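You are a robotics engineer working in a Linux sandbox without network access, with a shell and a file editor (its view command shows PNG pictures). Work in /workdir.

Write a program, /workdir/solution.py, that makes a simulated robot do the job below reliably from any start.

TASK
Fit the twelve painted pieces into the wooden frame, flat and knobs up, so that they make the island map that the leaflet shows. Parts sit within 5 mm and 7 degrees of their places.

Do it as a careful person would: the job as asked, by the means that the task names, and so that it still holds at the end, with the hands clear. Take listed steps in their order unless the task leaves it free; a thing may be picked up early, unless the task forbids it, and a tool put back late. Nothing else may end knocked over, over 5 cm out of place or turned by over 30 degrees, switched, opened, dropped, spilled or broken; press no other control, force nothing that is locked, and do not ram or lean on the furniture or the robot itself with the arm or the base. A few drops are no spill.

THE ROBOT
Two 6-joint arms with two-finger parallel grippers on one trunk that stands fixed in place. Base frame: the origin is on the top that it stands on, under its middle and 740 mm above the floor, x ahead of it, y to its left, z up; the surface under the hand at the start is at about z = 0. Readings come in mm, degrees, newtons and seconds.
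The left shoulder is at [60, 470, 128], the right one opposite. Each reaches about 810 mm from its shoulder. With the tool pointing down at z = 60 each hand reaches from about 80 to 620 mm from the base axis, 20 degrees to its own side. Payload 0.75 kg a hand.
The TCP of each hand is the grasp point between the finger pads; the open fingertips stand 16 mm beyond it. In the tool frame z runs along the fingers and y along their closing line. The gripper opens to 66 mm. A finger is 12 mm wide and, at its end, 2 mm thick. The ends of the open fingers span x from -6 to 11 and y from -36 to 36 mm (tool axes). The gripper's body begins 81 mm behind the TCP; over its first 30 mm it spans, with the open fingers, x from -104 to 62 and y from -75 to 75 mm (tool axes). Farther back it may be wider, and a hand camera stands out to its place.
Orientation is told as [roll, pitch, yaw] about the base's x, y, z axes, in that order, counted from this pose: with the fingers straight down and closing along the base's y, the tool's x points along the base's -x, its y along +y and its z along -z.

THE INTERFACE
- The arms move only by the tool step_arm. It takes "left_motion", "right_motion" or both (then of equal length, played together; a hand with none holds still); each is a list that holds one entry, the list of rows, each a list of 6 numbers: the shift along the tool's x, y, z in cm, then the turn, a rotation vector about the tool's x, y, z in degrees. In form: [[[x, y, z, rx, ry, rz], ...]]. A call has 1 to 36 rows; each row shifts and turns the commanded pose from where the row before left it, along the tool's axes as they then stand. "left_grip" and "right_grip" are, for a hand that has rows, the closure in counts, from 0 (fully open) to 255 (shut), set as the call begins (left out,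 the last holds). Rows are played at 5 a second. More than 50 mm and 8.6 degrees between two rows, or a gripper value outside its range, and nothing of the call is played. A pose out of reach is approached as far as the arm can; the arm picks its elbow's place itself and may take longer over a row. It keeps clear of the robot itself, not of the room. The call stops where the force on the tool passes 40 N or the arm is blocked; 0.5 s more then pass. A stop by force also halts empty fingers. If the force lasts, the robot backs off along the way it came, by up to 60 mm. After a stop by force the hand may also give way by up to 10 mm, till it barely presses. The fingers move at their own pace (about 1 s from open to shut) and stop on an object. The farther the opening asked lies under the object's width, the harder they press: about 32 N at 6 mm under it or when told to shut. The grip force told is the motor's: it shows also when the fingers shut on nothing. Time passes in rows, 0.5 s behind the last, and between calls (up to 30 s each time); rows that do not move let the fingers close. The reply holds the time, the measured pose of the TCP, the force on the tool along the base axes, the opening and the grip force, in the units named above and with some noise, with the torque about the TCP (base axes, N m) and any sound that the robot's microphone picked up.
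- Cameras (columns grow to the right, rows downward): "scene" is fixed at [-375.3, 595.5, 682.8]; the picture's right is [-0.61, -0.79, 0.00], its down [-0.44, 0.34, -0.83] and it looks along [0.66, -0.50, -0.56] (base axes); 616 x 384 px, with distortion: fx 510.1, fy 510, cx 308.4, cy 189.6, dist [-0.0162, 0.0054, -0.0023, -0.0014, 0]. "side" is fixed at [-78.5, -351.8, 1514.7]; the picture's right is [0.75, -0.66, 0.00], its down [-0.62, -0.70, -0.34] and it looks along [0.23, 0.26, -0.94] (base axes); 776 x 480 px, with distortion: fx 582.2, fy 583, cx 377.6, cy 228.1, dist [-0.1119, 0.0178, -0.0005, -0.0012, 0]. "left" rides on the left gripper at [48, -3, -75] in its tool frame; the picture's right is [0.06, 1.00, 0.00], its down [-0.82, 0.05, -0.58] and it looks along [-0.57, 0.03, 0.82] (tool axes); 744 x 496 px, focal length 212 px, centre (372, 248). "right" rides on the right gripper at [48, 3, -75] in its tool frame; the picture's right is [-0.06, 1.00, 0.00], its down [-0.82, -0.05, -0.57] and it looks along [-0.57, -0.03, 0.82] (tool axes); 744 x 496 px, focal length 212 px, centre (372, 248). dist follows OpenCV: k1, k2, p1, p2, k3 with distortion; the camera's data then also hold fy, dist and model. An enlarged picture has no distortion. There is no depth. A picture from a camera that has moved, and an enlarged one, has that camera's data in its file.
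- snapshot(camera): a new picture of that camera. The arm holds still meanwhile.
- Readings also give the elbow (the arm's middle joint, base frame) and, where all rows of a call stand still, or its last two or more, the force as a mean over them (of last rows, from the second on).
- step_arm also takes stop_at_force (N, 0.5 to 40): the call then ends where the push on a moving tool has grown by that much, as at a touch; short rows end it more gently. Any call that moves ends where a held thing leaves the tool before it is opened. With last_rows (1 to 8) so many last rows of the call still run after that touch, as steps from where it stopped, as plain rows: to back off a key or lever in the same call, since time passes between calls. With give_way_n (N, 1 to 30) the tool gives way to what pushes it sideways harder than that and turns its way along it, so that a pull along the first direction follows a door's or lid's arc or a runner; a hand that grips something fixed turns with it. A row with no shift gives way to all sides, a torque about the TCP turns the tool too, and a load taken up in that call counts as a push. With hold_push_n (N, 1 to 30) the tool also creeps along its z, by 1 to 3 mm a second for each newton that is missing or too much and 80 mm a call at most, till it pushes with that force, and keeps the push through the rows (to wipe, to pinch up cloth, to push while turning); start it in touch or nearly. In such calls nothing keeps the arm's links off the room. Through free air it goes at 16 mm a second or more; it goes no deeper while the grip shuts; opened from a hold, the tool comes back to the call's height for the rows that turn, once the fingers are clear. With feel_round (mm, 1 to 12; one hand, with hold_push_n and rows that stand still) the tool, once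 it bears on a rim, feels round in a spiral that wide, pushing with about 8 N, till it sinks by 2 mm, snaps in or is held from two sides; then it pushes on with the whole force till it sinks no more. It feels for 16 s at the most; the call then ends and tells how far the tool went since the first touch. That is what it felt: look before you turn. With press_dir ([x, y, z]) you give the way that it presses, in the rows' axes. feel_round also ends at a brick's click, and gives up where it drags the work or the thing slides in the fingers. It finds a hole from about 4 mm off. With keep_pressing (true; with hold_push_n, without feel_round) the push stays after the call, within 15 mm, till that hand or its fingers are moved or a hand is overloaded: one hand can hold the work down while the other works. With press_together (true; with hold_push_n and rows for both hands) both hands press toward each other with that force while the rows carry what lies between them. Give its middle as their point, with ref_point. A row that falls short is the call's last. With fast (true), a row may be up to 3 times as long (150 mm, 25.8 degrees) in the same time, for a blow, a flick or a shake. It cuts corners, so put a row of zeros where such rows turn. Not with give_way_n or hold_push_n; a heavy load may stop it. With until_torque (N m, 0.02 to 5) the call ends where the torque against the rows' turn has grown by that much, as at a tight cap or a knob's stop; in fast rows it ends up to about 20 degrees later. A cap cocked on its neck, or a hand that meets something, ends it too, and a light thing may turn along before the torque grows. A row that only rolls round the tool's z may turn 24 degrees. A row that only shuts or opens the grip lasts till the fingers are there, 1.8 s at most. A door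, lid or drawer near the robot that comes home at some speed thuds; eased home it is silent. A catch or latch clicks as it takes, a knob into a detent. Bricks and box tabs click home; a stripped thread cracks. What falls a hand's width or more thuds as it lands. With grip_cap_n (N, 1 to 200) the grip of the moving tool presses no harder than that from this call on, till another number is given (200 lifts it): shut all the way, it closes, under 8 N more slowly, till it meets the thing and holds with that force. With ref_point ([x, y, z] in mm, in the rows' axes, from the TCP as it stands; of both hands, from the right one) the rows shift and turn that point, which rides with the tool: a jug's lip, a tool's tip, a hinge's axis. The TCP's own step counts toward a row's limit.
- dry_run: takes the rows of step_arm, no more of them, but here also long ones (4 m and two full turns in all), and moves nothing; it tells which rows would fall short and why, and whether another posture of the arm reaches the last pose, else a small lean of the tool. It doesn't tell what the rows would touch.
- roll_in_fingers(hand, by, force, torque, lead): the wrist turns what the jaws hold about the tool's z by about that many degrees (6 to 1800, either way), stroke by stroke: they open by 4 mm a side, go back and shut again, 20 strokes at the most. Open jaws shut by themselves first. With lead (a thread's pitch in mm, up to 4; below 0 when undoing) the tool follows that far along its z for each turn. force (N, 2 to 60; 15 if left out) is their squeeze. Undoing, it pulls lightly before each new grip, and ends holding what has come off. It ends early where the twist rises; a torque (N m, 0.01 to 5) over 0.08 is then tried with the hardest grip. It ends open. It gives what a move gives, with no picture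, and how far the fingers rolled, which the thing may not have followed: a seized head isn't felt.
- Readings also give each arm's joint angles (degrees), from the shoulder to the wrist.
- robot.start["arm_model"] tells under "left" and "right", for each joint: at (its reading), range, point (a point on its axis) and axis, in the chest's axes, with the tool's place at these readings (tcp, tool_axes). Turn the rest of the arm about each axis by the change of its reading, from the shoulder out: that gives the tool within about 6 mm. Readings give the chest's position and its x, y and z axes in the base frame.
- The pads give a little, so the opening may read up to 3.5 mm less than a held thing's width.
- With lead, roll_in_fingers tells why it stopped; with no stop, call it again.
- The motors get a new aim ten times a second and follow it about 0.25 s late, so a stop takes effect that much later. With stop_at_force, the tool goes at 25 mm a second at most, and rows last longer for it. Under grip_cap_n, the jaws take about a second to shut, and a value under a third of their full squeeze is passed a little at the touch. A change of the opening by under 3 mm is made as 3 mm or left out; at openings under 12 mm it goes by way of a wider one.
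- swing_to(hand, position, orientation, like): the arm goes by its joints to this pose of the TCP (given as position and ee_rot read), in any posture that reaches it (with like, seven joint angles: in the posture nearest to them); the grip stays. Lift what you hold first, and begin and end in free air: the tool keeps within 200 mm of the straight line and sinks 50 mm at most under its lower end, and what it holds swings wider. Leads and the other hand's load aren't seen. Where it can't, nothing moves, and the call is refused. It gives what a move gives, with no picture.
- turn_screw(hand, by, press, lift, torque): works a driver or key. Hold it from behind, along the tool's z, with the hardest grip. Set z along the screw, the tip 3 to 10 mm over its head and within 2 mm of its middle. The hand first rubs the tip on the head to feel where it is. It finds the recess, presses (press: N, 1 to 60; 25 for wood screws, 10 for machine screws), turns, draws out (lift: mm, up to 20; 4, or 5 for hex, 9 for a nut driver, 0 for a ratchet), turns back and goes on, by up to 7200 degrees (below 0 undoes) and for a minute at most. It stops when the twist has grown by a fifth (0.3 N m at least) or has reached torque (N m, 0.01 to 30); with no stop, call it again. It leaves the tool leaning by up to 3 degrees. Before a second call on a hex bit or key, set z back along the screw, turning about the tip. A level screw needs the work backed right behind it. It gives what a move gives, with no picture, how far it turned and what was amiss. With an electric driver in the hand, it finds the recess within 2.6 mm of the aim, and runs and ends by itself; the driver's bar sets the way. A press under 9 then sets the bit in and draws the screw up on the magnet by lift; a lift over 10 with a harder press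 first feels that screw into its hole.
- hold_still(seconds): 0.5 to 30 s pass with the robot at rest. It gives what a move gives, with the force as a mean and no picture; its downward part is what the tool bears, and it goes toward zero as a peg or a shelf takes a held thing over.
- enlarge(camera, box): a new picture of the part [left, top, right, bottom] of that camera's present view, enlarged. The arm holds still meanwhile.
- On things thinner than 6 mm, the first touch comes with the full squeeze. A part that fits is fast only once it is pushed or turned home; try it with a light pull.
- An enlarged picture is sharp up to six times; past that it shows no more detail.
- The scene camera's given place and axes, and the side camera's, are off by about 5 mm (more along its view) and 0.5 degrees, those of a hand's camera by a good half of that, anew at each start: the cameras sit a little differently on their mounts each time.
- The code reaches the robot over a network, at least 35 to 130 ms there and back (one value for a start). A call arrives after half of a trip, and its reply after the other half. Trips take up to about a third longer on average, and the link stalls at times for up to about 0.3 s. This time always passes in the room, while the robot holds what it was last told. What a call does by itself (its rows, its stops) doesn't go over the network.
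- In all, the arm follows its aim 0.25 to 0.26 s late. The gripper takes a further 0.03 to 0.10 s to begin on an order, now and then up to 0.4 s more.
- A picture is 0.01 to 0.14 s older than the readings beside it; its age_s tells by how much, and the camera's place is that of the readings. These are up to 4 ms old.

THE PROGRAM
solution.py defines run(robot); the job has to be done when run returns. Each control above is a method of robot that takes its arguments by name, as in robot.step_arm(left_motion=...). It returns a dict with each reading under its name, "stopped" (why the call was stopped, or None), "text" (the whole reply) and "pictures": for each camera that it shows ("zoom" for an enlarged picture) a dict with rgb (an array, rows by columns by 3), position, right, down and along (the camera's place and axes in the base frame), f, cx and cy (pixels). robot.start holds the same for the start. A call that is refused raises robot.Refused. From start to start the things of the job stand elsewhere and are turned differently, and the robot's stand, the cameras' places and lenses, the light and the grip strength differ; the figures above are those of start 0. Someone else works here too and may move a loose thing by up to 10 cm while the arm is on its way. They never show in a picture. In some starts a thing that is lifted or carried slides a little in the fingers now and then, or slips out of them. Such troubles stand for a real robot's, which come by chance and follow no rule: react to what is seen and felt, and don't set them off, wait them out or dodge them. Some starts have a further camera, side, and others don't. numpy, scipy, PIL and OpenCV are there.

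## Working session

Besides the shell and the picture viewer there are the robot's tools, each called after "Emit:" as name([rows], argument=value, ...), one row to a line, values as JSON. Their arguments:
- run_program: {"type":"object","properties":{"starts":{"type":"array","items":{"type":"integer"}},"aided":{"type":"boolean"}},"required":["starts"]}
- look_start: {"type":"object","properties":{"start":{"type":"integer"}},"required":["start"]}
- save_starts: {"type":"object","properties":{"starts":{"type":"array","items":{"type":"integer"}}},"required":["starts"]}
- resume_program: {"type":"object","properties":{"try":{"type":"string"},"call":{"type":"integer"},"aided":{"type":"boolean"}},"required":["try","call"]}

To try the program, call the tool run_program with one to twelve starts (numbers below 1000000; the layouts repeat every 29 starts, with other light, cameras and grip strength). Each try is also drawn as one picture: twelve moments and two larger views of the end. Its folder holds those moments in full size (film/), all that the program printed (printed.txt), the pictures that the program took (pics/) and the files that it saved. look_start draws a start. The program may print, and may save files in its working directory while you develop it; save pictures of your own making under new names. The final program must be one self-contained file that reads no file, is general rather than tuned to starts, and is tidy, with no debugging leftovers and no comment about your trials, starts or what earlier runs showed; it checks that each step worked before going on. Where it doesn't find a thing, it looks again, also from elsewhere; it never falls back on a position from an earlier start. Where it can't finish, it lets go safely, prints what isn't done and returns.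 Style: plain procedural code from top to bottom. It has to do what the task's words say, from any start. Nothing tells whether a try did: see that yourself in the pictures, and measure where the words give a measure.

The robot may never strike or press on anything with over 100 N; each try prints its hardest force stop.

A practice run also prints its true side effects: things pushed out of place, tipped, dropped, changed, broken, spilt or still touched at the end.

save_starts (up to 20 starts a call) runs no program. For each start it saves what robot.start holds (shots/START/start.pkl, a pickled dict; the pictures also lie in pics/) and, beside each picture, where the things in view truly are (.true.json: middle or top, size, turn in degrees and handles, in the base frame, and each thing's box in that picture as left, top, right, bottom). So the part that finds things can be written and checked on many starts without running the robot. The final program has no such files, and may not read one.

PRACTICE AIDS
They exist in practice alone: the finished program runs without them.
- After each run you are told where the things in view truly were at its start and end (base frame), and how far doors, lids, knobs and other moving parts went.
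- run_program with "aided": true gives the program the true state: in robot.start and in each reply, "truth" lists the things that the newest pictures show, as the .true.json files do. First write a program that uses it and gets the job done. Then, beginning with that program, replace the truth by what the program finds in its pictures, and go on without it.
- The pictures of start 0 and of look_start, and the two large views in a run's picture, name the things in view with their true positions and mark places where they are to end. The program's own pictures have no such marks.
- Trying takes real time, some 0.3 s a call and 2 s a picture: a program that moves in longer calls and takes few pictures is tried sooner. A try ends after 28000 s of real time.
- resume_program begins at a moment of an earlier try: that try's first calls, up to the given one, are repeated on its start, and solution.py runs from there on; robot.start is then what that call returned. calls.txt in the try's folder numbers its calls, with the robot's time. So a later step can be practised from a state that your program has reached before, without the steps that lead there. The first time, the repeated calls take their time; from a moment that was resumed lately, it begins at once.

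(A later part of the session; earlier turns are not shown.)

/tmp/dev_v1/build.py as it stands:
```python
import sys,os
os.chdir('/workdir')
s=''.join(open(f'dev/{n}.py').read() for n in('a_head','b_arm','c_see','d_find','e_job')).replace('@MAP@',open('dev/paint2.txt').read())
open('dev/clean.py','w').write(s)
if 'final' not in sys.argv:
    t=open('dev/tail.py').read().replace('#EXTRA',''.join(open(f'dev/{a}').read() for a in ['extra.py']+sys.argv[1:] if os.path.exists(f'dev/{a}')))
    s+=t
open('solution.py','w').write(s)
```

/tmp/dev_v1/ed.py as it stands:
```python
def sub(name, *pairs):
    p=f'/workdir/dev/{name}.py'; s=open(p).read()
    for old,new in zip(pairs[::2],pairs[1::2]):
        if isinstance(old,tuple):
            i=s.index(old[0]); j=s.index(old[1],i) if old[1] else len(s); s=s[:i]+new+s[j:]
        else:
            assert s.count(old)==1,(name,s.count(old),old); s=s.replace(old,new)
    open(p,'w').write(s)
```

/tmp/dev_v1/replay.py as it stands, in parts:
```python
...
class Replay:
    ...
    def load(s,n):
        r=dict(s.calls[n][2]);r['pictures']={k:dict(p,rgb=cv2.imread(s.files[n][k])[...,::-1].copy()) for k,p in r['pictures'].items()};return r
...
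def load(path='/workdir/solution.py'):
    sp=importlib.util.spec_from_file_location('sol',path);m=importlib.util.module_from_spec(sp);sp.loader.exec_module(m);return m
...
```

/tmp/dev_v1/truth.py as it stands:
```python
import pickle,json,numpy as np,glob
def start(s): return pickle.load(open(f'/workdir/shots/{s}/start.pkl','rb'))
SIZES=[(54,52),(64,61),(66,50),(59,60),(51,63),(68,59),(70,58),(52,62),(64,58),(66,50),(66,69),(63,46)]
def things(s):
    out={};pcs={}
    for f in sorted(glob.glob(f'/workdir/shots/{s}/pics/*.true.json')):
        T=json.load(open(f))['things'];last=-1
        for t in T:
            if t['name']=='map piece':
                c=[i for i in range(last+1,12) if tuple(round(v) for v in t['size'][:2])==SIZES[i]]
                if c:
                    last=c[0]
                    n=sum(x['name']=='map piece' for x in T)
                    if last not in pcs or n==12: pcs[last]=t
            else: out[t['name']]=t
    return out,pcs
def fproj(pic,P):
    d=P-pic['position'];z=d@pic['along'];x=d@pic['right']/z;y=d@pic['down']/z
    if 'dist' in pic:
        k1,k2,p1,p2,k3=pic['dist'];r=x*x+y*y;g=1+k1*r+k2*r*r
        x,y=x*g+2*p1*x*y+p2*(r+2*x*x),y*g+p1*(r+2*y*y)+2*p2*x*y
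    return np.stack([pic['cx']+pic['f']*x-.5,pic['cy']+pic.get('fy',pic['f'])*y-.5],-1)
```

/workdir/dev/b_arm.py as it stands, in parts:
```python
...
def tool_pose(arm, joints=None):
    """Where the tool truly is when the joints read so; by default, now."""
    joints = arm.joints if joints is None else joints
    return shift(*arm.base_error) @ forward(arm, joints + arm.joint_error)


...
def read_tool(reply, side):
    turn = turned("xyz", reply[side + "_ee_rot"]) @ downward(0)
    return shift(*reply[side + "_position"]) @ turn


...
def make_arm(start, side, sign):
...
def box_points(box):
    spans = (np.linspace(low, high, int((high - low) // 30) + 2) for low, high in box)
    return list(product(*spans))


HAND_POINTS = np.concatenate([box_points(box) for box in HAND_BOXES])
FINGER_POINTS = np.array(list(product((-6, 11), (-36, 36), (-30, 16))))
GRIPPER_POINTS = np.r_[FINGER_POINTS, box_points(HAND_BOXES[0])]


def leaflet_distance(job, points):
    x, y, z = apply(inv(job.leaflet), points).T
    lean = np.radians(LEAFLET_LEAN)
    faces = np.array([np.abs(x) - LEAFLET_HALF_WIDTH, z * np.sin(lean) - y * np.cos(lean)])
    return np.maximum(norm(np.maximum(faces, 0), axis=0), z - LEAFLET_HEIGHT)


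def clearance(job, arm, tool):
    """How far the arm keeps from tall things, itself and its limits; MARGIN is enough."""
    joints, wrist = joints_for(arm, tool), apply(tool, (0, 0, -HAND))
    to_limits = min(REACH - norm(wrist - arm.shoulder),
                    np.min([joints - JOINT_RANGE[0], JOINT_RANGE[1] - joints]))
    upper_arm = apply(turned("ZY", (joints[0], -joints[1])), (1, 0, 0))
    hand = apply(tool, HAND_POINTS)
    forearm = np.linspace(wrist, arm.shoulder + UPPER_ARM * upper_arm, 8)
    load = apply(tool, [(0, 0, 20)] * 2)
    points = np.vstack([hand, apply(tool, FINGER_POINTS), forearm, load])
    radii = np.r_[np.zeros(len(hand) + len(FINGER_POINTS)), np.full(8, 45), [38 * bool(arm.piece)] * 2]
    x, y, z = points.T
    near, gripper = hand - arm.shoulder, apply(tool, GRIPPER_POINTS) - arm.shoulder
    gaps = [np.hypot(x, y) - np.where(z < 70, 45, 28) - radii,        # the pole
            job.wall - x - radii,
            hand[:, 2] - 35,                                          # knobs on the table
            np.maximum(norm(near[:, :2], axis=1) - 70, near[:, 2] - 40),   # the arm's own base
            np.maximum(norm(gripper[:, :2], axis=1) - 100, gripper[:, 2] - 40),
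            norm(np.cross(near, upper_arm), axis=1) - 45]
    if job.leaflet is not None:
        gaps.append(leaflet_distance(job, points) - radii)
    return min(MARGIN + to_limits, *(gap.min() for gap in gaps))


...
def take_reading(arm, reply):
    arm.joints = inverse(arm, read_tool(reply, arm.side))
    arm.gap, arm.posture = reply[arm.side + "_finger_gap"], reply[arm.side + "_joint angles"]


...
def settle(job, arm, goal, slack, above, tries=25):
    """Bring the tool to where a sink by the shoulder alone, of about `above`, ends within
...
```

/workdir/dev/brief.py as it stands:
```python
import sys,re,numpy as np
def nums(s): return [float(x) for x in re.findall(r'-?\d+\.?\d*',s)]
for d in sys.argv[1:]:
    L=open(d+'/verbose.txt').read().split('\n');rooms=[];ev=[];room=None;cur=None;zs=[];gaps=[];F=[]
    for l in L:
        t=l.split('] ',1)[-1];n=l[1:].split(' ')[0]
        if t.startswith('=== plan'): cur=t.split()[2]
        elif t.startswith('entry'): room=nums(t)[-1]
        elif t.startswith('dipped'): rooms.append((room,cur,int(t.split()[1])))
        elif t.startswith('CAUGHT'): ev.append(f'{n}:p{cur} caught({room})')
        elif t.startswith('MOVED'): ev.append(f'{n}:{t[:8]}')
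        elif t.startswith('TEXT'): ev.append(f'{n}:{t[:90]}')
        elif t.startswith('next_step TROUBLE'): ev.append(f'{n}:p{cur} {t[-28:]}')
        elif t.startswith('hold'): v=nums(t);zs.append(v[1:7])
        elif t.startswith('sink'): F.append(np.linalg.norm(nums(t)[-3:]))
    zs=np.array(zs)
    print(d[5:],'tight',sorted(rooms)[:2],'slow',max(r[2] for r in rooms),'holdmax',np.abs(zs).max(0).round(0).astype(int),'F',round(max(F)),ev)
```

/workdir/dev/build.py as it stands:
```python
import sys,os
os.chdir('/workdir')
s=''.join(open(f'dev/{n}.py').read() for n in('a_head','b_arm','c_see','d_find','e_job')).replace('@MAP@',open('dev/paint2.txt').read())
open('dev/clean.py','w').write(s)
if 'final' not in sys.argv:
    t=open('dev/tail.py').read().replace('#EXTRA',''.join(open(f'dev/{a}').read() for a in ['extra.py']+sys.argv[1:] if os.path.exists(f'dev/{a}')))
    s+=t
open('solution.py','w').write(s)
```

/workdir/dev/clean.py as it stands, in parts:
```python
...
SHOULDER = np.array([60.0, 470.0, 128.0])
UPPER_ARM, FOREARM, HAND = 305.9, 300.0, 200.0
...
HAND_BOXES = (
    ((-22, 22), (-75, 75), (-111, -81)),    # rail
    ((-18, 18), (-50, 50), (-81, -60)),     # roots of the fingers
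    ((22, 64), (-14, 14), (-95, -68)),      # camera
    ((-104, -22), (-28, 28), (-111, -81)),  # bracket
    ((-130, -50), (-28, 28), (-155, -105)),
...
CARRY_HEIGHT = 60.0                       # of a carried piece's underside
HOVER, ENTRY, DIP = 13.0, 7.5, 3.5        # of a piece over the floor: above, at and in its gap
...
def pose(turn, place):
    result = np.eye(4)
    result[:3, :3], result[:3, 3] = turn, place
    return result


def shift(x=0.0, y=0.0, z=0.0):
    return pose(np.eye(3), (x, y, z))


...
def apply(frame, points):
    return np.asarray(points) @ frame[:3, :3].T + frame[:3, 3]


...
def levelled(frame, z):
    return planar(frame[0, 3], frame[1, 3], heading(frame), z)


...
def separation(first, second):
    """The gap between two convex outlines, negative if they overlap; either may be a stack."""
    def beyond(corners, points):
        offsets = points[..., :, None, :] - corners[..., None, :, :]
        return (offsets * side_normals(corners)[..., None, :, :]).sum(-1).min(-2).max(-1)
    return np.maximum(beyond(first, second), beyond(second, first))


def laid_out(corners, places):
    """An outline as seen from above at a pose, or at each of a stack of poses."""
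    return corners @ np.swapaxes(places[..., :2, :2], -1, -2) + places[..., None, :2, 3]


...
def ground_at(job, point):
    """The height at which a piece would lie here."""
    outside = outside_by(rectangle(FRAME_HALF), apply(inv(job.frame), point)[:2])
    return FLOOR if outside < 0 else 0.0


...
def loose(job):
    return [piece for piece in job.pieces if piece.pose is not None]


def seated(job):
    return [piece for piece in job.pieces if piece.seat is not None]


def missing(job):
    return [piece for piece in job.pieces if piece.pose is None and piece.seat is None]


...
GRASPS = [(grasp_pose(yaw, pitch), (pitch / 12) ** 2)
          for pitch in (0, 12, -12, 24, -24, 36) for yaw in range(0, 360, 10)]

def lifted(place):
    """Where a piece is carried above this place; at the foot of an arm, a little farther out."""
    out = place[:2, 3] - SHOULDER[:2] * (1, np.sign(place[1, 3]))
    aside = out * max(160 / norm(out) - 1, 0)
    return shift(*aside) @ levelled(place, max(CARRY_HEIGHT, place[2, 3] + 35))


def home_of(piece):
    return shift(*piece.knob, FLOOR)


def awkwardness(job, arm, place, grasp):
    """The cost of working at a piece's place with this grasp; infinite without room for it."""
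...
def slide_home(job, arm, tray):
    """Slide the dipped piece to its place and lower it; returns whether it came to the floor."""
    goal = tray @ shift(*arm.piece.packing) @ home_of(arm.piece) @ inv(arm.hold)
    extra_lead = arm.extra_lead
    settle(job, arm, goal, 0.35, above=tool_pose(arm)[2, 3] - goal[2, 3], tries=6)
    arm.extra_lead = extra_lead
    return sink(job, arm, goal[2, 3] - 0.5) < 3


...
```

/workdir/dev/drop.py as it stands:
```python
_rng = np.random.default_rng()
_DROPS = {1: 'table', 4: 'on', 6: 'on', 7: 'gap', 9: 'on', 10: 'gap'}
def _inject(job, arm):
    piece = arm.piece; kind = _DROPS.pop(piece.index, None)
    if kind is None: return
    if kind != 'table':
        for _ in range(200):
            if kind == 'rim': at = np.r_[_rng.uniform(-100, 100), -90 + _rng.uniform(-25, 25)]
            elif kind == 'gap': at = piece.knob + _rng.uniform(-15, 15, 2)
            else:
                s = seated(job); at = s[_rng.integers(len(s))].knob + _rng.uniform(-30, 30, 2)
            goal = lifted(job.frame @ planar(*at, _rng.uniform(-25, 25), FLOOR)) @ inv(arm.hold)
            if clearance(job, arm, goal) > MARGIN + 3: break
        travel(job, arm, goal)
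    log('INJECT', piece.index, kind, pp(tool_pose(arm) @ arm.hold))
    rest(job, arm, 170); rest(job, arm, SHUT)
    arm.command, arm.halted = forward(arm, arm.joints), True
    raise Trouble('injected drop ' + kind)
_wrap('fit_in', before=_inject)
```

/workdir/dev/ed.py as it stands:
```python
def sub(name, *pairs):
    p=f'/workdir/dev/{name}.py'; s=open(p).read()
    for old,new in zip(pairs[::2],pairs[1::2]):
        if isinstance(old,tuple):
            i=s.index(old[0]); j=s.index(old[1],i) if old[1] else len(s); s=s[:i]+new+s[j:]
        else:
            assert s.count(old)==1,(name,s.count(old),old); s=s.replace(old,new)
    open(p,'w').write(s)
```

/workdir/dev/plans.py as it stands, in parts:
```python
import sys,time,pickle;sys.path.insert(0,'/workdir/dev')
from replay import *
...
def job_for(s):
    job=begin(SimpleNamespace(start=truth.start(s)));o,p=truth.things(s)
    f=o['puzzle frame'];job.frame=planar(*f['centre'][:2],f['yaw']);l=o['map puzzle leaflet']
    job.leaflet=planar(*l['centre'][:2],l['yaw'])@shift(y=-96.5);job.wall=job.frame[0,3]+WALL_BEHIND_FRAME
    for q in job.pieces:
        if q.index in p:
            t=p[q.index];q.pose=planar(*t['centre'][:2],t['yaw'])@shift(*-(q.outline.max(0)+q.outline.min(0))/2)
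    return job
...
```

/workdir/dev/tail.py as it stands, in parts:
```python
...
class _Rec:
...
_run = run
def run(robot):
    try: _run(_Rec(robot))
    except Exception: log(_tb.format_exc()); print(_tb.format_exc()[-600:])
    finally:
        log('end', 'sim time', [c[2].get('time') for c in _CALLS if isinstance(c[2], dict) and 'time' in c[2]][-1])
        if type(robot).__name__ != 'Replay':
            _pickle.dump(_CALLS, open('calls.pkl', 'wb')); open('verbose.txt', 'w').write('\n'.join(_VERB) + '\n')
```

```bash
cd /workdir && cat > /tmp/e10.py <<'EOF'
import sys; sys.path.insert(0,'/workdir/dev')
from ed import sub
sub('b_arm', ('HAND_POINTS = ', 'def leaflet_distance'), '''HAND_POINTS = np.concatenate([box_points(box) for box in HAND_BOXES])
FINGER_POINTS = np.array(list(product((-6, 11), (-36, 36), (-30, 16))))
JAW_POINTS = np.r_[FINGER_POINTS, box_points(HAND_BOXES[0])]


''',
('    hand = apply(tool, HAND_POINTS)', '    if job.leaflet is not None'), '''    hand, fingers = apply(tool, HAND_POINTS), apply(tool, FINGER_POINTS)
    forearm = np.linspace(wrist, arm.shoulder + UPPER_ARM * upper_arm, 8)
    points = np.vstack([hand, fingers, forearm, apply(tool, (0, 0, 20))])
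    radii = np.r_[np.zeros(len(hand) + len(fingers)), np.full(8, 45), 38 if arm.piece else 0]
    x, y, z = points.T
    near, jaws = hand - arm.shoulder, apply(tool, JAW_POINTS) - arm.shoulder
    gaps = [np.hypot(x, y) - np.where(z < 70, 45, 28) - radii,             # the pole
            job.wall - x - radii,
            hand[:, 2] - 35,                                               # knobs on the table
            np.maximum(norm(near[:, :2], axis=1) - 70, near[:, 2] - 40),   # the arm's own base
            np.maximum(norm(jaws[:, :2], axis=1) - 96, jaws[:, 2] - 40),
            norm(np.cross(near, upper_arm), axis=1) - 45]
''')
sub('e_job', ('def lifted(place):', 'def home_of'), '''def lifted(place):
    """Where a piece is carried above this place, and away from an arm's base or the pole."""
    above = levelled(place, max(CARRY_HEIGHT, place[2, 3] + 35))
    for foot, distance in ((SHOULDER, 160), (SHOULDER * (1, -1, 1), 160), (np.zeros(3), 110)):
        out = place[:2, 3] - foot[:2]
        above[:2, 3] += out * max(distance / norm(out) - 1, 0)
    return above


''',
'''    settle(job, arm, goal, 0.35, above=tool_pose(arm)[2, 3] - goal[2, 3], tries=6)
''', '''    settle(job, arm, goal, 0.35, above=DIP - 1, tries=6)
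''')
EOF
python3 /tmp/e10.py; python3 dev/build.py
cat > dev/reach.py <<'EOF'
import sys;sys.path.insert(0,'/workdir/dev')
from plans import *
job=job_for(int(sys.argv[1]));print(job.frame[:2,3],job.leaflet[:2,3],job.wall)
G=GRASPS[::2]
for x in range(700,-61,-20):
    row=''
    for y in range(640,-641,-20):
        p=shift(x,y,ground_at(job,(x,y,0)));l=apply(inv(job.leaflet),(x,y,0))
        if norm([x,y])<75 or norm([x-60,abs(y)-470])<122 or (abs(l[0])<210+32 and -32<l[1]<193+32) or x>job.wall-32: row+=' ';continue
        arms=job.arms if y>0 else job.arms[::-1]
        row+=next((a.side[0] if k else '.' for k,a in enumerate(arms) if norm(p[:3,3]-a.shoulder)<820 and any(awkwardness(job,a,p,g)<np.inf for g,c in G)),'X')
    print(f'{x:4d} {row}',flush=True)
EOF
python3 dev/reach.py 17 > /tmp/r17.txt & python3 dev/reach.py 26 > /tmp/r26.txt; wait; paste /tmp/r17.txt /tmp/r26.txt
```

```text
[307. -10.] [ 468.6322499  -111.05041978] 697.0	[207. -60.] [333.55878519  20.63219857] 597.0
 700                                                                  	 700                                                                  
 680                                                                  	 680                                                                  
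 660 XXXXXXXXXXXXXXXXXXXXXXXXX                         XXXXXXXXXXXXXXX	 660                                                                  
 640 ........................X                         X..............	 640                                                                  
 620 .........................X                        ...............	 620                                                                  
 600 .........................X                        ...............	 600                                                                  
 580 .........................X                        ...............	 580                                                                  
 560 .........................X                        ...............	 560 XXXXXXXXXXXXXXXXXXXXXXXXXXXXXXXXX          XXXXXXXXXXXXXXXXXXXXXX
 540 .........................X                        ...............	 540 ..................X                        XX....................
 520 ..........................                        ...............	 520 ..................X                        X.....................
 500 ..........................                        ...............	 500 ...................                        X.....................
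 480 ..........................                        ...............	 480 ...................                        X.....................
 460 ..........................                        ...............	 460 ...................                        X.....................
 440 ..........................               ........................	 440 ...................                        X.....................
 420 .................................................................	 420 ...................                        X.....................
 400 .................................................................	 400 ...................                        X.....................
 380 .................................................................	 380 ...................                        ......................
 360 .................................................................	 360 ...................                         .....................
 340 .................................................................	 340 ...................                         .....................
 320 .................................................................	 320 ...................                         .....................
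 300 .................................................................	 300 ...................          ....................................
 280 .................................................................	 280 .................................................................
 260 .................................................................	 260 .................................................................
 240 .................................................................	 240 .................................................................
 220 .................................................................	 220 .................................................................
 200 .................................................................	 200 .................................................................
 180 ........  .............................................  ........	 180 ........  .............................................  ........
 160 ......      .........................................      ......	 160 ......      .........................................      ......
 140 ....          .....................................          ....	 140 ....          .....................................          ....
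 120 ....          .....................................          ....	 120 ....          .....................................          ....
 100 ...            ...................................            ...	 100 ...            ...................................            ...
  80 ...            ...................................            ...	  80 ...            ...................................            ...
  60 ...            ...............     ...............            ...	  60 ...            ...............     ...............            ...
  40 ...            ..............       ..............            ...	  40 ...            ..............       ..............            ...
  20 ...            ..............       ..............            ...	  20 ...            ..............       ..............            ...
   0 ....          ...............       ...............          ....	   0 ....          ...............       ...............          ....
 -20 ....          ...............       ...............          ....	 -20 ....          ...............       ...............          ....
 -40 ......      .................       .................      ......	 -40 ......      .................       .................      ......
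 -60 .......X  X...................     ...................X  X.......	 -60 .......X  X...................     ...................X  X.......
```

Emit:
resume_program(try="026_start46", call=560)

```text
start 46: the program ran to its end; ended at 514 s after 0 calls; force stops 0; side effects: none; picture: runs/027_start46/film.png
truly, at the start (base frame, mm): map piece middle [324.0, -530.0, 14.0], turned -61.0 degrees; map piece middle [564.0, 299.0, 14.0], turned -7.0 degrees; map piece middle [192.0, -477.0, 14.0], turned -155.0 degrees; map piece middle [408.0, 188.0, 14.0], turned -2.0 degrees; map piece middle [506.0, -414.0, 14.0], turned -56.0 degrees; map piece middle [193.0, 472.0, 14.0], turned -92.0 degrees; map piece middle [87.0, 78.0, 14.0], turned -166.0 degrees; map piece middle [376.0, -248.0, 14.0], turned -6.0 degrees; map piece middle [73.0, -126.0, 14.0], turned 14.0 degrees; map piece middle [358.0, 462.0, 14.0], turned 114.0 degrees; map piece middle [306.0, 259.0, 14.0], turned 102.0 degrees; map piece middle [94.0, -225.0, 14.0], turned 162.0 degrees; puzzle frame middle [307.0, -10.0, 12.0], turned -90.0 degrees; map puzzle leaflet middle [565.0, -106.0, 133.0], turned -87.0 degrees
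truly, at the end (base frame, mm): map piece middle [361.0, 72.0, 30.0], turned -90.0 degrees; map piece middle [357.0, 23.0, 30.0], turned -90.0 degrees; map piece middle [364.0, -28.0, 30.0], turned -90.0 degrees; map piece middle [359.0, -86.0, 30.0], turned -90.0 degrees; map piece middle [82.0, -12.0, 14.0], turned 120.0 degrees; map piece middle [193.0, 472.0, 14.0], turned -92.0 degrees; map piece middle [87.0, 78.0, 14.0], turned -166.0 degrees; map piece middle [376.0, -248.0, 14.0], turned -6.0 degrees; map piece middle [73.0, -126.0, 14.0], turned 14.0 degrees; map piece middle [358.0, 462.0, 14.0], turned 114.0 degrees; map piece middle [306.0, 259.0, 14.0], turned 102.0 degrees; map piece middle [94.0, -225.0, 14.0], turned 162.0 degrees; puzzle frame middle [308.0, -9.0, 12.0], turned -90.0 degrees; map puzzle leaflet middle [565.0, -106.0, 133.0], turned -87.0 degrees
    ~~~~^^^^^^^^^^^^^
  File "solution.py", line 1502, in run
    job, troubles = begin(robot), 0
                    ~~~~~^^^^^^^
  File "solution.py", line 1540, in g
    try: r = f(*a, **k)
             ~^^^^^^^^^
  File "solution.py", line 1431, in begin
    robot=robot, arms=[make_arm(robot.start, "left", 1), make_arm(robot.start, "right", -1)],
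                       ~~~~~~~~^^^^^^^^^^^^^^^^^^^^^^^^
  File "solution.py", line 399, in make_arm
    tool, shot = read_tool(start, side), start["pictures"][side]
                                         ~~~~~~~~~~~~~~~~~^^^^^^
KeyError: 'left'
```

```bash
cd /workdir && cat > /tmp/e11.py <<'EOF'
import sys; sys.path.insert(0,'/workdir/dev')
from ed import sub
sub('b_arm', '''def make_arm(start, side, sign):
    tool, shot = read_tool(start, side), start["pictures"][side]
''', '''def make_arm(robot, side, sign):
    tool, shot = read_tool(robot.start, side), robot.snapshot(camera=side)["pictures"][side]
''', '    take_reading(arm, start)\n', '    take_reading(arm, robot.start)\n')
sub('e_job', 'arms=[make_arm(robot.start, "left", 1), make_arm(robot.start, "right", -1)]', 'arms=[make_arm(robot, "left", 1), make_arm(robot, "right", -1)]')
EOF
python3 - <<'EOF'
import pickle
c=pickle.load(open('/workdir/runs/026_start46/calls.pkl','rb'))
s=[x for x in c if x[0]=='snapshot'][0]
print(s[2].keys(), s[2]['text'][:300], {k:v for k,v in s[2]['pictures'].items()})
s=[x for x in c if x[0]=='hold_still' or x[0]=='step_arm'][0]
print(s[2].keys(), s[2]['pictures'].keys())
EOF
```

```text
dict_keys(['stopped', 'text', 'taken', 'pictures']) taken {'left': {'position': array([261. , 445.2, 291.9]), 'right': array([ 0.115 ,  0.9934, -0.0013]), 'down': array([ 0.8112, -0.0932,  0.5774]), 'along': array([ 0.5734, -0.0675, -0.8165]), 'f': 212.2, 'cx': 372.0, 'cy': 248.0, 'age_s': 0.023}}
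dict_keys(['stopped', 'text', 'time', 'left_position', 'left_ee_rot', 'left_force', 'left_moment', 'left_finger_gap', 'left_finger_force', 'left_joint angles', 'left_elbow', 'right_position', 'right_ee_rot', 'right_force', 'right_moment', 'right_finger_gap', 'right_finger_force', 'right_joint angles', 'right_elbow', "left joints allow a turn about the tool's z of", 'chest position', 'chest axes', 'pictures']) dict_keys([])
```

```bash
cd /workdir && python3 - <<'EOF'
p='dev/tail.py';s=open(p).read()
s=s.replace("""    try: _run(_Rec(robot))""","""    if 'left' not in robot.start.get('pictures', {}):
        robot.start = dict(robot.hold_still(seconds=1)); robot.start['pictures'] = {c: robot.snapshot(camera=c)['pictures'][c] for c in ('left', 'right')}
    try: _run(_Rec(robot))""")
open(p,'w').write(s)
EOF
python3 dev/build.py
```

```text
(no output)
```

Emit:
resume_program(try="026_start46", call=560)

```text
start 46: the program ran to its end; ended at 1406 s after 1061 calls; force stops 0; side effects: none; picture: runs/028_start46/film.png
truly, at the start (base frame, mm): map piece middle [324.0, -530.0, 14.0], turned -61.0 degrees; map piece middle [564.0, 299.0, 14.0], turned -7.0 degrees; map piece middle [192.0, -477.0, 14.0], turned -155.0 degrees; map piece middle [408.0, 188.0, 14.0], turned -2.0 degrees; map piece middle [506.0, -414.0, 14.0], turned -56.0 degrees; map piece middle [193.0, 472.0, 14.0], turned -92.0 degrees; map piece middle [87.0, 78.0, 14.0], turned -166.0 degrees; map piece middle [376.0, -248.0, 14.0], turned -6.0 degrees; map piece middle [73.0, -126.0, 14.0], turned 14.0 degrees; map piece middle [358.0, 462.0, 14.0], turned 114.0 degrees; map piece middle [306.0, 259.0, 14.0], turned 102.0 degrees; map piece middle [94.0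, -225.0, 14.0], turned 162.0 degrees; puzzle frame middle [307.0, -10.0, 12.0], turned -90.0 degrees; map puzzle leaflet middle [565.0, -106.0, 133.0], turned -87.0 degrees
truly, at the end (base frame, mm): map piece middle [363.0, 73.0, 30.0], turned -90.0 degrees; map piece middle [358.0, 24.0, 30.0], turned -90.0 degrees; map piece middle [365.0, -27.0, 30.0], turned -90.0 degrees; map piece middle [360.0, -87.0, 30.0], turned -90.0 degrees; map piece middle [308.0, 74.0, 30.0], turned -90.0 degrees; map piece middle [301.0, 18.0, 30.0], turned -90.0 degrees; map piece middle [324.0, -41.0, 30.0], turned -90.0 degrees; map piece middle [303.0, -91.0, 30.0], turned -90.0 degrees; map piece middle [256.0, 67.0, 30.0], turned -90.0 degrees; map piece middle [251.0, 7.0, 30.0], turned -90.0 degrees; map piece middle [262.0, -40.0, 30.0], turned -89.0 degrees; map piece middle [250.0, -86.0, 30.0], turned -90.0 degrees; model tree middle [287.0, 788.0, 22.0], turned -90.0 degrees; model tree middle [347.0, 788.0, 22.0], turned -90.0 degrees; model tree middle [227.0, 788.0, 22.0], turned -90.0 degrees; model tree middle [407.0, 788.0, 22.0], turned -90.0 degrees
All twelve pieces lie in place.
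```

```bash
cd /workdir && python3 dev/brief.py runs/028* | cut -c1-620; grep "DRY\|=== plan" runs/028*/verbose.txt | cut -c1-150 | head -50
```

```text
028_start46 tight [(1.06, '8', 15), (1.32, '10', 19)] slow 23 holdmax [ 2  1  3  6 10  2] F 16 ['268:p0 caught(2.52)', '481:p2 caught(2.52)', '497:p2 caught(2.52)']
[228 172s] === plan 0 left (130, 0) bend 64 None
[396 260s] === plan 1 left (50, 12) bend 66 None
[448 288s] === plan 2 right (130, 12) bend 66 None
[520 326s] === plan 3 right (60, 0) bend 69 None
[570 356s] === plan 4 left (-120, -24) bend 96 None
[618 388s] === plan 5 left (100, -12) bend 54 None
[673 421s] === plan 6 left (30, 24) bend 68 None
[729 457s] === plan 7 right (50, 0) bend 80 None
[781 487s] === plan 8 right (160, 12) bend 54 None
[835 522s] === plan 9 left (-100, 0) bend 64 None
[899 557s] === plan 11 right (-90, 0) bend 86 None
[959 591s] === plan 10 left (-10, 12) bend 59 None
```

```bash
cd /workdir && cat > /tmp/e12.py <<'EOF'
import sys; sys.path.insert(0,'/workdir/dev')
from ed import sub
sub('e_job', '''    gaps += [separation(outlines, laid_out(other.outline, other.seat)) for other in seated(job)]
    return np.min(gaps, axis=0)
''', '''    gaps += [separation(outlines, laid_out(other.outline, other.seat)) for other in seated(job)]
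    gaps += [separation(outlines, laid_out(other.outline, inv(job.frame) @ other.pose))
             for other in astray_on_frame(job) if other is not piece]
    return np.min(gaps, axis=0)
''', '''    on_frame = [piece for piece in loose(job) if ground_at(job, piece.pose[:3, 3])]
    if job.upset and not (missing(job) or on_frame):
''', '''    if job.upset and not (missing(job) or astray_on_frame(job)):
''')
sub('d_find', '''def search_near(job''', '''def astray_on_frame(job):
    return [piece for piece in loose(job) if ground_at(job, piece.pose[:3, 3])]


def search_near(job''')
EOF
python3 /tmp/e12.py; python3 dev/build.py drop.py
```

```text
(no output)
```

Emit:
run_program(starts=[21,22,23,25])

```text
start 21: the program ran to its end; ended at 1176 s after 1245 calls; force stops 0; side effects: none; picture: runs/029_start21/film.png
truly, at the start (base frame, mm): map piece middle [386.0, -338.0, 14.0], turned -75.0 degrees; map piece middle [222.0, 273.0, 14.0], turned -44.0 degrees; map piece middle [555.0, -337.0, 14.0], turned 114.0 degrees; map piece middle [453.0, 200.0, 14.0], turned 98.0 degrees; map piece middle [216.0, -356.0, 14.0], turned 94.0 degrees; map piece middle [246.0, 421.0, 14.0], turned -169.0 degrees; map piece middle [580.0, 221.0, 14.0], turned -100.0 degrees; map piece middle [361.0, -215.0, 14.0], turned 94.0 degrees; map piece middle [257.0, -229.0, 14.0], turned 36.0 degrees; map piece middle [487.0, 439.0, 14.0], turned -97.0 degrees; map piece middle [365.0, 251.0, 14.0], turned 175.0 degrees; map piece middle [191.0, 97.0, 14.0], turned 111.0 degrees; puzzle frame middle [357.0, -10.0, 12.0], turned -90.0 degrees; map puzzle leaflet middle [629.0, -49.0, 133.0], turned -88.0 degrees
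truly, at the end (base frame, mm): map piece middle [413.0, 70.0, 30.0], turned -90.0 degrees; map piece middle [408.0, 21.0, 30.0], turned -90.0 degrees; map piece middle [414.0, -31.0, 30.0], turned -90.0 degrees; map piece middle [408.0, -88.0, 30.0], turned -90.0 degrees; map piece middle [358.0, 72.0, 30.0], turned -90.0 degrees; map piece middle [351.0, 17.0, 30.0], turned -90.0 degrees; map piece middle [373.0, -44.0, 30.0], turned -90.0 degrees; map piece middle [351.0, -91.0, 30.0], turned -90.0 degrees; map piece middle [305.0, 66.0, 30.0], turned -90.0 degrees; map piece middle [301.0, 6.0, 30.0], turned -90.0 degrees; map piece middle [311.0, -40.0, 30.0], turned -90.0 degrees; map piece middle [299.0, -87.0, 30.0], turned -90.0 degrees; model tree middle [277.0, 788.0, 22.0], turned -90.0 degrees; model tree middle [337.0, 788.0, 22.0], turned -90.0 degrees; model tree middle [397.0, 788.0, 22.0], turned -90.0 degrees; model tree middle [457.0, 788.0, 22.0], turned -90.0 degrees
Trouble: injected drop table
Trouble: injected drop on
Trouble: injected drop on
Trouble: injected drop gap
Trouble: injected drop on
Trouble: injected drop gap
All twelve pieces lie in place.

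start 22: the program ran to its end; ended at 984 s after 1110 calls; force stops 0; side effects: none; picture: runs/029_start22/film.png
truly, at the start (base frame, mm): map piece middle [381.0, -205.0, 14.0], turned -141.0 degrees; map piece middle [256.0, 233.0, 14.0], turned 177.0 degrees; map piece middle [266.0, -244.0, 14.0], turned 95.0 degrees; map piece middle [410.0, 210.0, 14.0], turned 35.0 degrees; map piece middle [582.0, -300.0, 14.0], turned 4.0 degrees; map piece middle [159.0, 309.0, 14.0], turned -113.0 degrees; map piece middle [103.0, 39.0, 14.0], turned 56.0 degrees; map piece middle [185.0, -384.0, 14.0], turned -25.0 degrees; map piece middle [160.0, -148.0, 14.0], turned -151.0 degrees; map piece middle [526.0, 340.0, 14.0], turned -23.0 degrees; map piece middle [406.0, 325.0, 14.0], turned -106.0 degrees; map piece middle [325.0, -457.0, 14.0], turned 112.0 degrees; puzzle frame middle [357.0, -10.0, 12.0], turned -90.0 degrees; map puzzle leaflet middle [612.0, -5.0, 133.0], turned -92.0 degrees
truly, at the end (base frame, mm): map piece middle [413.0, 71.0, 30.0], turned -90.0 degrees; map piece middle [408.0, 23.0, 30.0], turned -90.0 degrees; map piece middle [414.0, -28.0, 30.0], turned -90.0 degrees; map piece middle [408.0, -87.0, 30.0], turned -90.0 degrees; map piece middle [358.0, 73.0, 30.0], turned -90.0 degrees; map piece middle [351.0, 18.0, 30.0], turned -90.0 degrees; map piece middle [373.0, -42.0, 30.0], turned -90.0 degrees; map piece middle [352.0, -92.0, 30.0], turned -90.0 degrees; map piece middle [305.0, 66.0, 30.0], turned -90.0 degrees; map piece middle [301.0, 6.0, 30.0], turned -90.0 degrees; map piece middle [310.0, -40.0, 30.0], turned -90.0 degrees; map piece middle [300.0, -87.0, 30.0], turned -90.0 degrees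; model tree middle [337.0, 788.0, 22.0], turned -90.0 degrees; model tree middle [277.0, 788.0, 22.0], turned -90.0 degrees; model tree middle [397.0, 788.0, 22.0], turned -90.0 degrees; model tree middle [457.0, 788.0, 22.0], turned -90.0 degrees
Trouble: injected drop table
Trouble: injected drop on
Trouble: injected drop on
Trouble: injected drop gap
Trouble: injected drop on
Trouble: injected drop gap
All twelve pieces lie in place.

start 23: the program ran to its end; ended at 1199 s after 1259 calls; force stops 0; side effects: none; picture: runs/029_start23/film.png
truly, at the start (base frame, mm): map piece middle [330.0, -199.0, 14.0], turned -13.0 degrees; map piece middle [359.0, 185.0, 14.0], turned -99.0 degrees; map piece middle [315.0, -353.0, 14.0], turned -131.0 degrees; map piece middle [463.0, 173.0, 14.0], turned 159.0 degrees; map piece middle [602.0, -421.0, 14.0], turned -53.0 degrees; map piece middle [464.0, 307.0, 14.0], turned -49.0 degrees; map piece middle [286.0, 326.0, 14.0], turned 27.0 degrees; map piece middle [415.0, -488.0, 14.0], turned 121.0 degrees; map piece middle [468.0, -352.0, 14.0], turned 106.0 degrees; map piece middle [466.0, 439.0, 14.0], turned -144.0 degrees; map piece middle [119.0, 17.0, 14.0], turned -156.0 degrees; map piece middle [183.0, -160.0, 14.0], turned 84.0 degrees; puzzle frame middle [357.0, -10.0, 12.0], turned -90.0 degrees; map puzzle leaflet middle [619.0, -34.0, 133.0], turned -91.0 degrees
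truly, at the end (base frame, mm): map piece middle [413.0, 71.0, 30.0], turned -90.0 degrees; map piece middle [408.0, 23.0, 30.0], turned -90.0 degrees; map piece middle [414.0, -28.0, 30.0], turned -90.0 degrees; map piece middle [409.0, -87.0, 30.0], turned -90.0 degrees; map piece middle [357.0, 72.0, 30.0], turned -90.0 degrees; map piece middle [351.0, 18.0, 30.0], turned -90.0 degrees; map piece middle [373.0, -42.0, 30.0], turned -90.0 degrees; map piece middle [352.0, -91.0, 30.0], turned -91.0 degrees; map piece middle [305.0, 66.0, 30.0], turned -90.0 degrees; map piece middle [301.0, 6.0, 30.0], turned -90.0 degrees; map piece middle [311.0, -40.0, 30.0], turned -90.0 degrees; map piece middle [299.0, -87.0, 30.0], turned -90.0 degrees
Trouble: injected drop table
Trouble: injected drop on
Trouble: injected drop on
Trouble: injected drop gap
Trouble: injected drop on
Trouble: injected drop gap
All twelve pieces lie in place.

start 25: the program ran to its end; ended at 1227 s after 1209 calls; force stops 0; side effects: none; picture: runs/029_start25/film.png
truly, at the start (base frame, mm): map piece middle [200.0, -306.0, 14.0], turned 12.0 degrees; map piece middle [119.0, 312.0, 14.0], turned 47.0 degrees; map piece middle [300.0, -528.0, 14.0], turned 17.0 degrees; map piece middle [399.0, 145.0, 14.0], turned 10.0 degrees; map piece middle [291.0, -375.0, 14.0], turned 41.0 degrees; map piece middle [258.0, 392.0, 14.0], turned 31.0 degrees; map piece middle [332.0, 255.0, 14.0], turned -57.0 degrees; map piece middle [431.0, -469.0, 14.0], turned -55.0 degrees; map piece middle [457.0, -351.0, 14.0], turned -88.0 degrees; map piece middle [441.0, 392.0, 14.0], turned -6.0 degrees; map piece middle [482.0, 239.0, 14.0], turned 85.0 degrees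; map piece middle [360.0, -280.0, 14.0], turned -69.0 degrees; puzzle frame middle [307.0, -60.0, 12.0], turned -90.0 degrees; map puzzle leaflet middle [566.0, -76.0, 133.0], turned -89.0 degrees
truly, at the end (base frame, mm): map piece middle [363.0, 23.0, 30.0], turned -90.0 degrees; map piece middle [358.0, -26.0, 30.0], turned -90.0 degrees; map piece middle [365.0, -77.0, 30.0], turned -90.0 degrees; map piece middle [359.0, -137.0, 30.0], turned -90.0 degrees; map piece middle [308.0, 24.0, 30.0], turned -90.0 degrees; map piece middle [301.0, -31.0, 30.0], turned -90.0 degrees; map piece middle [324.0, -91.0, 30.0], turned -89.0 degrees; map piece middle [303.0, -140.0, 30.0], turned -90.0 degrees; map piece middle [256.0, 18.0, 30.0], turned -90.0 degrees; map piece middle [251.0, -43.0, 30.0], turned -90.0 degrees; map piece middle [261.0, -88.0, 30.0], turned -90.0 degrees; map piece middle [250.0, -136.0, 30.0], turned -90.0 degrees; model tree middle [287.0, 738.0, 22.0], turned -90.0 degrees; model tree middle [347.0, 738.0, 22.0], turned -90.0 degrees; model tree middle [227.0, 738.0, 22.0], turned -90.0 degrees; model tree middle [407.0, 738.0, 22.0], turned -90.0 degrees
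Trouble: piece 1 of row 1 is not held by its knob
Trouble: injected drop table
Trouble: injected drop on
Trouble: injected drop on
Trouble: injected drop gap
Trouble: injected drop on
Trouble: injected drop gap
All twelve pieces lie in place.
```

```bash
cd /workdir && for d in runs/029*; do echo == $d; grep -h "INJECT\|next_step TROUBLE\|fit_fallen\|Traceback\|end sim" $d/verbose.txt | grep -v injected | cut -c1-150 | head -40; done
```

```text
== runs/029_start21
[254 202s] INJECT 1 table [222.67 274.49  60.61 -43.53   2.45]
[524 391s] INJECT 4 on [410.83  35.41  60.64 -98.72   0.46]
[536 408s] fit_fallen 4 9 (array([425.85,  47.27,  34.63, -99.  ,  29.87]), 235, 0.6)
[537 412s] fit_fallen 4 1 (array([424.94,  48.19,  35.16, -99.51,  30.44]), 343, 0.87)
[669 505s] INJECT 6 on [428.38  24.88  61.62 -90.73   0.12]
[765 570s] INJECT 7 gap [357.38 -92.79  59.48 -65.16   0.25]
[945 697s] INJECT 9 on [379.02 -38.01  58.73 -73.24   0.2 ]
[958 714s] fit_fallen 9 9 (array([399.92, -51.85,  26.67, -71.05,  28.48]), 158, 0.49)
[959 719s] fit_fallen 9 1 (array([395.3 , -49.12,  35.85, -70.72,  28.87]), 278, 0.87)
[1092 818s] INJECT 10 gap [318.21 -35.27  60.38 -90.85   0.07]
[1245 923s] end sim time 1176.0
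== runs/029_start22
[233 182s] INJECT 1 table [255.   236.15  63.43 177.52   0.39]
[499 361s] INJECT 4 on [ 438.59   49.2    59.6  -105.88    0.11]
[632 450s] INJECT 6 on [329.3   23.37  60.88 -78.24   0.41]
[721 512s] INJECT 7 gap [ 361.98 -100.86   57.53 -110.73    0.16]
[861 598s] INJECT 9 on [ 305.56   46.75   60.35 -108.47    0.2 ]
[996 698s] INJECT 10 gap [319.34 -27.6   60.21 -68.96   0.2 ]
[1110 776s] end sim time 984.0
== runs/029_start23
[244 199s] INJECT 1 table [353.48 191.7   61.15 -98.38   0.32]
[487 376s] INJECT 4 on [392.25 106.21  61.14 -90.31   0.45]
[501 397s] fit_fallen 4 9 (array([399.09, 142.56,   9.88, -98.1 ,  31.12]), 238, 0.61)
[502 402s] fit_fallen 4 1 (array([397.96, 142.57,  11.29, -98.29,  31.3 ]), 371, 0.96)
[648 504s] INJECT 6 on [378.05 106.41  60.97 -69.91   0.27]
[661 521s] fit_fallen 6 9 (array([371.68, 137.08,  14.51, -79.97,  25.51]), 232, 0.72)
[662 524s] fit_fallen 6 1 (array([370.63, 137.37,  15.3 , -79.68,  25.51]), 312, 0.97)
[791 616s] INJECT 7 gap [338.6  -91.16  59.69 -80.47   0.32]
[965 759s] INJECT 9 on [336.41 -45.36  61.2  -69.87   0.11]
[1100 861s] INJECT 10 gap [299.45 -46.45  61.68 -66.52   0.37]
[1259 968s] end sim time 1198.5
== runs/029_start25
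[156 144s] next_step TROUBLE piece 1 of row 1 is not held by its knob
[170 165s] fit_fallen 0 9 (array([ 132.8 , -344.32,   18.39, -155.77,   36.06]), 63, 0.29)
[171 169s] fit_fallen 0 1 (array([ 112.72, -350.6 ,    0.73,   15.42,    3.49]), 155, 0.91)
[302 261s] INJECT 1 table [151.04  17.42  59.91 -30.65   0.52]
[522 432s] INJECT 4 on [ 394.23 -108.24   59.96  -96.28    0.24]
[712 573s] INJECT 6 on [298.45  20.58  60.01 -87.71   0.23]
[794 634s] INJECT 7 gap [ 307.33 -156.22   60.68 -106.16    0.2 ]
[935 745s] INJECT 9 on [ 294.     -4.52   58.35 -102.96    0.05]
[948 763s] fit_fallen 9 9 (array([ 278.34,  -25.11,   33.24, -103.73,   31.65]), 263, 0.83)
[949 767s] fit_fallen 9 1 (array([ 278.2 ,  -24.44,   32.83, -103.76,   31.05]), 313, 0.99)
[1090 887s] INJECT 10 gap [274.42 -81.27  60.2  -83.82   0.28]
[1209 973s] end sim time 1226.9
```

```bash
cd /workdir && cat dev/slides.py; python3 dev/slides.py runs/022* runs/026* 2>&1 | cut -c1-220 | head -50
```

```text
import sys,re,numpy as np
def nums(s): return [float(x) for x in re.findall(r'-?\d+\.?\d*',s)]
for d in sys.argv[1:]:
    last=None;out=[]
    for l in open(d+'/verbose.txt'):
        t=l.split('] ',1)[-1]
        if t.startswith('=== plan'): last=None;p=t.split()[2]
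        elif t.startswith('hold'):
            v=np.array(nums(t)[1:7])
            if last is None:
                if np.abs(v[:3]).max()>3.5 or np.abs(v[3:]).max()>3: out.append(f'p{p} first {v.round(1).tolist()}')
            elif np.abs(v-last)[:3].max()>0.8 or np.abs(v-last)[3:].max()>1.8: out.append(f"p{p}@{l[1:].split()[0]} {(v-last).round(1).tolist()}")
            last=v
    print(d,out)
runs/022_start29 ['p8@694 [0.7, 0.1, 0.0, 0.7, -4.8, 2.3]']
runs/022_start31 ['p3@431 [1.3, 0.0, -3.2, -0.4, -0.3, 8.7]']
runs/022_start32 []
runs/022_start33 ['p0@222 [-1.4, 0.1, 1.5, -0.6, -1.1, -3.2]', 'p0@228 [1.5, -0.5, -1.8, -0.8, -5.2, 0.3]']
runs/022_start50 []
runs/022_start51 ['p7@652 [-1.2, 1.5, 0.7, -0.2, -0.5, -0.4]', 'p7@698 [-1.1, 0.3, 0.1, -0.7, -0.3, 1.3]', 'p8 first [-5.8, -0.0, 1.0, -1.1, 1.9, -3.4]']
runs/022_start52 ['p3@407 [0.9, -0.0, 2.5, 0.3, 1.6, -1.8]']
runs/022_start53 ['p0@193 [0.6, 0.1, -0.3, 0.4, -0.3, 4.2]']
runs/022_start54 []
runs/022_start55 []
runs/022_start56 ['p10@833 [0.3, 0.1, 0.2, 0.4, -0.8, 1.9]']
runs/022_start57 ['p10@843 [-0.2, -0.0, 0.3, -0.2, -0.3, -2.3]']
runs/026_start35 ['p6@580 [0.1, 0.2, 0.0, 1.0, 0.1, 2.2]', 'p8@716 [-0.1, -0.1, -1.6, -0.4, 0.0, 0.9]']
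runs/026_start38 []
runs/026_start40 []
runs/026_start41 []
runs/026_start42 ['p0@224 [0.9, -0.5, 0.2, -1.6, -6.9, -3.7]']
runs/026_start45 []
runs/026_start46 []
runs/026_start49 []
runs/026_start82 []
runs/026_start84 ['p4@441 [0.5, -0.2, 5.7, -2.2, -0.0, -0.4]']
```

```bash
cd /workdir && show(){ f=runs/$1/verbose.txt; awk -v a=$2 -v b=$3 '{n=substr($1,2)+0; if(n>=a&&n<=b)print}' $f | grep -v "fit_piece\| tray \[\|entry" | cut -c1-150; echo; }; show 026_start84 420 460; show 022_start31 405 450;  show 026_start42 205 240; show 022_start51 640 705
```

```text
[421 367s] lies_home 3 True [ 0.59  0.9   0.13 -0.03  0.34] packed [0.9 0.9]
[421 367s] seats [(0, [-0.5, 0.9, 0.1]), (1, [-1.6, 0.2, -0.3]), (2, [-2.8, 1.0, -0.0]), (3, [0.6, 0.9, -0.0])]
[422 368s] === plan 4 right (170, 12) bend 73 None
[427 372s] fit_loose 4 [ 379.1  -363.25    1.    -54.24    0.13]
[427 372s] paint marks 254 166
[429 373s] settle True 1 1.0 [ 0.14  0.34  0.    0.22  0.18 -0.12] -0.93
[431 373s] sink 2 0.14 [-0.5, -0.3, 2.8]
[436 377s] hold 12.1 [-0.84 -0.16 -0.13 -0.3  -0.26  0.4 ]
[441 381s] hold 12.1 [-0.35 -0.38  5.59 -2.45 -0.29 -0.05]
[445 384s] hold 12.1 [-0.33 -0.4   5.66 -2.61 -0.46 -0.12]
[449 386s] settle True 4 0.66 [-0.38  0.    0.    0.53 -0.37  0.18] 1.27
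[452 388s] hold 12.1 [-0.32 -0.4   5.66 -2.59 -0.49 -0.12]
[454 390s] sink 2 0.6 [0.5, -0.2, 2.1]
[457 391s] hold 12.1 [-0.35 -0.35  5.47 -2.31 -0.08  0.03]
[457 392s] dipped 15

[405 389s] sink 4 1.12 [0.1, 1.9, 5.1]
[411 394s] === plan 3 right (72, 0) bend 69 None
[416 397s] fit_loose 3 None
[416 397s] fit_loose 3 [136.24   7.29   0.17 -30.13   0.02]
[418 398s] settle True 1 1.0 [-0.47  0.16  0.    0.3   0.32 -0.22] -0.52
[421 399s] sink 3 0.54 [-0.2, -1.3, 2.6]
[426 402s] hold 10.8 [ 1.55 -0.16 -0.7   0.24  0.52  0.39]
[431 406s] hold 10.8 [ 2.89 -0.15 -3.9  -0.13  0.24  9.05]
[435 409s] hold 10.8 [ 2.78  0.04 -3.66  0.64  0.34  9.27]
[440 412s] settle True 5 0.8 [-0.52  0.49  0.   -0.1   0.17  0.32] 1.48
[443 413s] hold 10.8 [ 2.75  0.07 -3.66  0.7   0.43  9.3 ]
[447 415s] sink 4 0.23 [0.2, 0.2, 3.3]
[450 417s] hold 10.8 [ 2.87 -0.05 -4.1   0.14  0.38  9.11]
[450 417s] dipped 18

[206 228s] hold 10.8 [-0.55 -0.24 -1.72 -0.34 -0.2  -0.02]
[207 229s] sink 1 -0.25 [-3.9, 5.3, 1.0]
[210 231s] hold 10.8 [-0.55 -0.23 -1.77 -0.32 -0.18 -0.03]
[210 231s] dipped 11
[216 234s] settle False 6 0.35 [-0.08  1.46  0.   -0.1   0.67  0.43] 2.2
[220 236s] sink 4 4.22 [-6.7, 6.3, 10.8]
[224 239s] hold 11.2 [ 0.37 -0.72 -1.6  -1.95 -7.09 -3.71]
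[227 241s] settle True 3 0.8 [ 0.69  0.29  0.    0.21 -0.48  0.02] 3.42
[230 242s] hold 10.8 [ 0.7  -0.62 -1.83 -1.62 -8.07 -3.73]
[231 243s] sink 1 -1.43 [-5.5, 6.1, -0.5]
[234 245s] hold 10.8 [ 0.81 -0.53 -1.88 -1.34 -8.44 -3.71]
[234 245s] dipped 13
[240 248s] settle False 6 0.35 [ 0.54  0.3   0.    0.71 -0.23  0.09] 2.41

[644 544s] settle False 6 0.35 [-0.87  0.21  0.    0.03 -0.09  0.1 ] 2.28
[648 546s] sink 4 4.44 [-4.0, -5.3, 13.6]
[652 549s] hold 12.0 [-2.14  1.52  0.35 -0.27  0.01 -0.58]
[656 552s] settle True 4 0.8 [-0.44  0.35  0.   -0.08 -0.13 -0.04] 0.2
[659 554s] hold 12.0 [-2.07  1.33  0.51 -0.52 -0.19 -0.69]
[661 556s] sink 2 0.34 [-0.8, -1.5, 2.2]
[664 557s] hold 12.0 [-2.01  1.31  0.36 -0.6  -0.26 -0.84]
[664 558s] dipped 15
[668 560s] settle True 4 0.35 [-0.01  0.16  0.    0.36  0.12  0.11] 0.67
[672 562s] sink 4 3.96 [-3.6, -4.5, 9.4]
[676 564s] hold 12.0 [-1.93  1.25  0.38 -0.82 -0.48 -0.65]
[676 565s] settle True 0 0.8 [ 0.42  0.66  0.    0.74 -0.36  0.3 ] 2.79
[679 567s] hold 12.0 [-1.87  1.17  0.33 -0.99 -0.57 -0.71]
[681 569s] sink 2 0.05 [-0.3, -0.8, 1.6]
[684 571s] hold 12.0 [-1.83  1.12  0.19 -1.1  -0.6  -0.83]
[684 571s] dipped 11
[690 575s] settle False 6 0.35 [ 0.36 -0.63  0.   -0.25 -0.01  0.06] 1.03
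[694 577s] sink 4 3.07 [-5.3, -5.5, 10.5]
[698 580s] hold 12.2 [-2.9   1.4   0.3  -1.79 -0.94  0.47]
[699 581s] settle True 1 0.8 [0.27 0.29 0.   0.49 0.3  0.09] 3.15
[702 583s] hold 12.2 [-2.73  1.34  0.32 -1.83 -1.33  0.51]
[704 586s] sink 2 -0.23 [-1.5, -1.5, 1.6]
```

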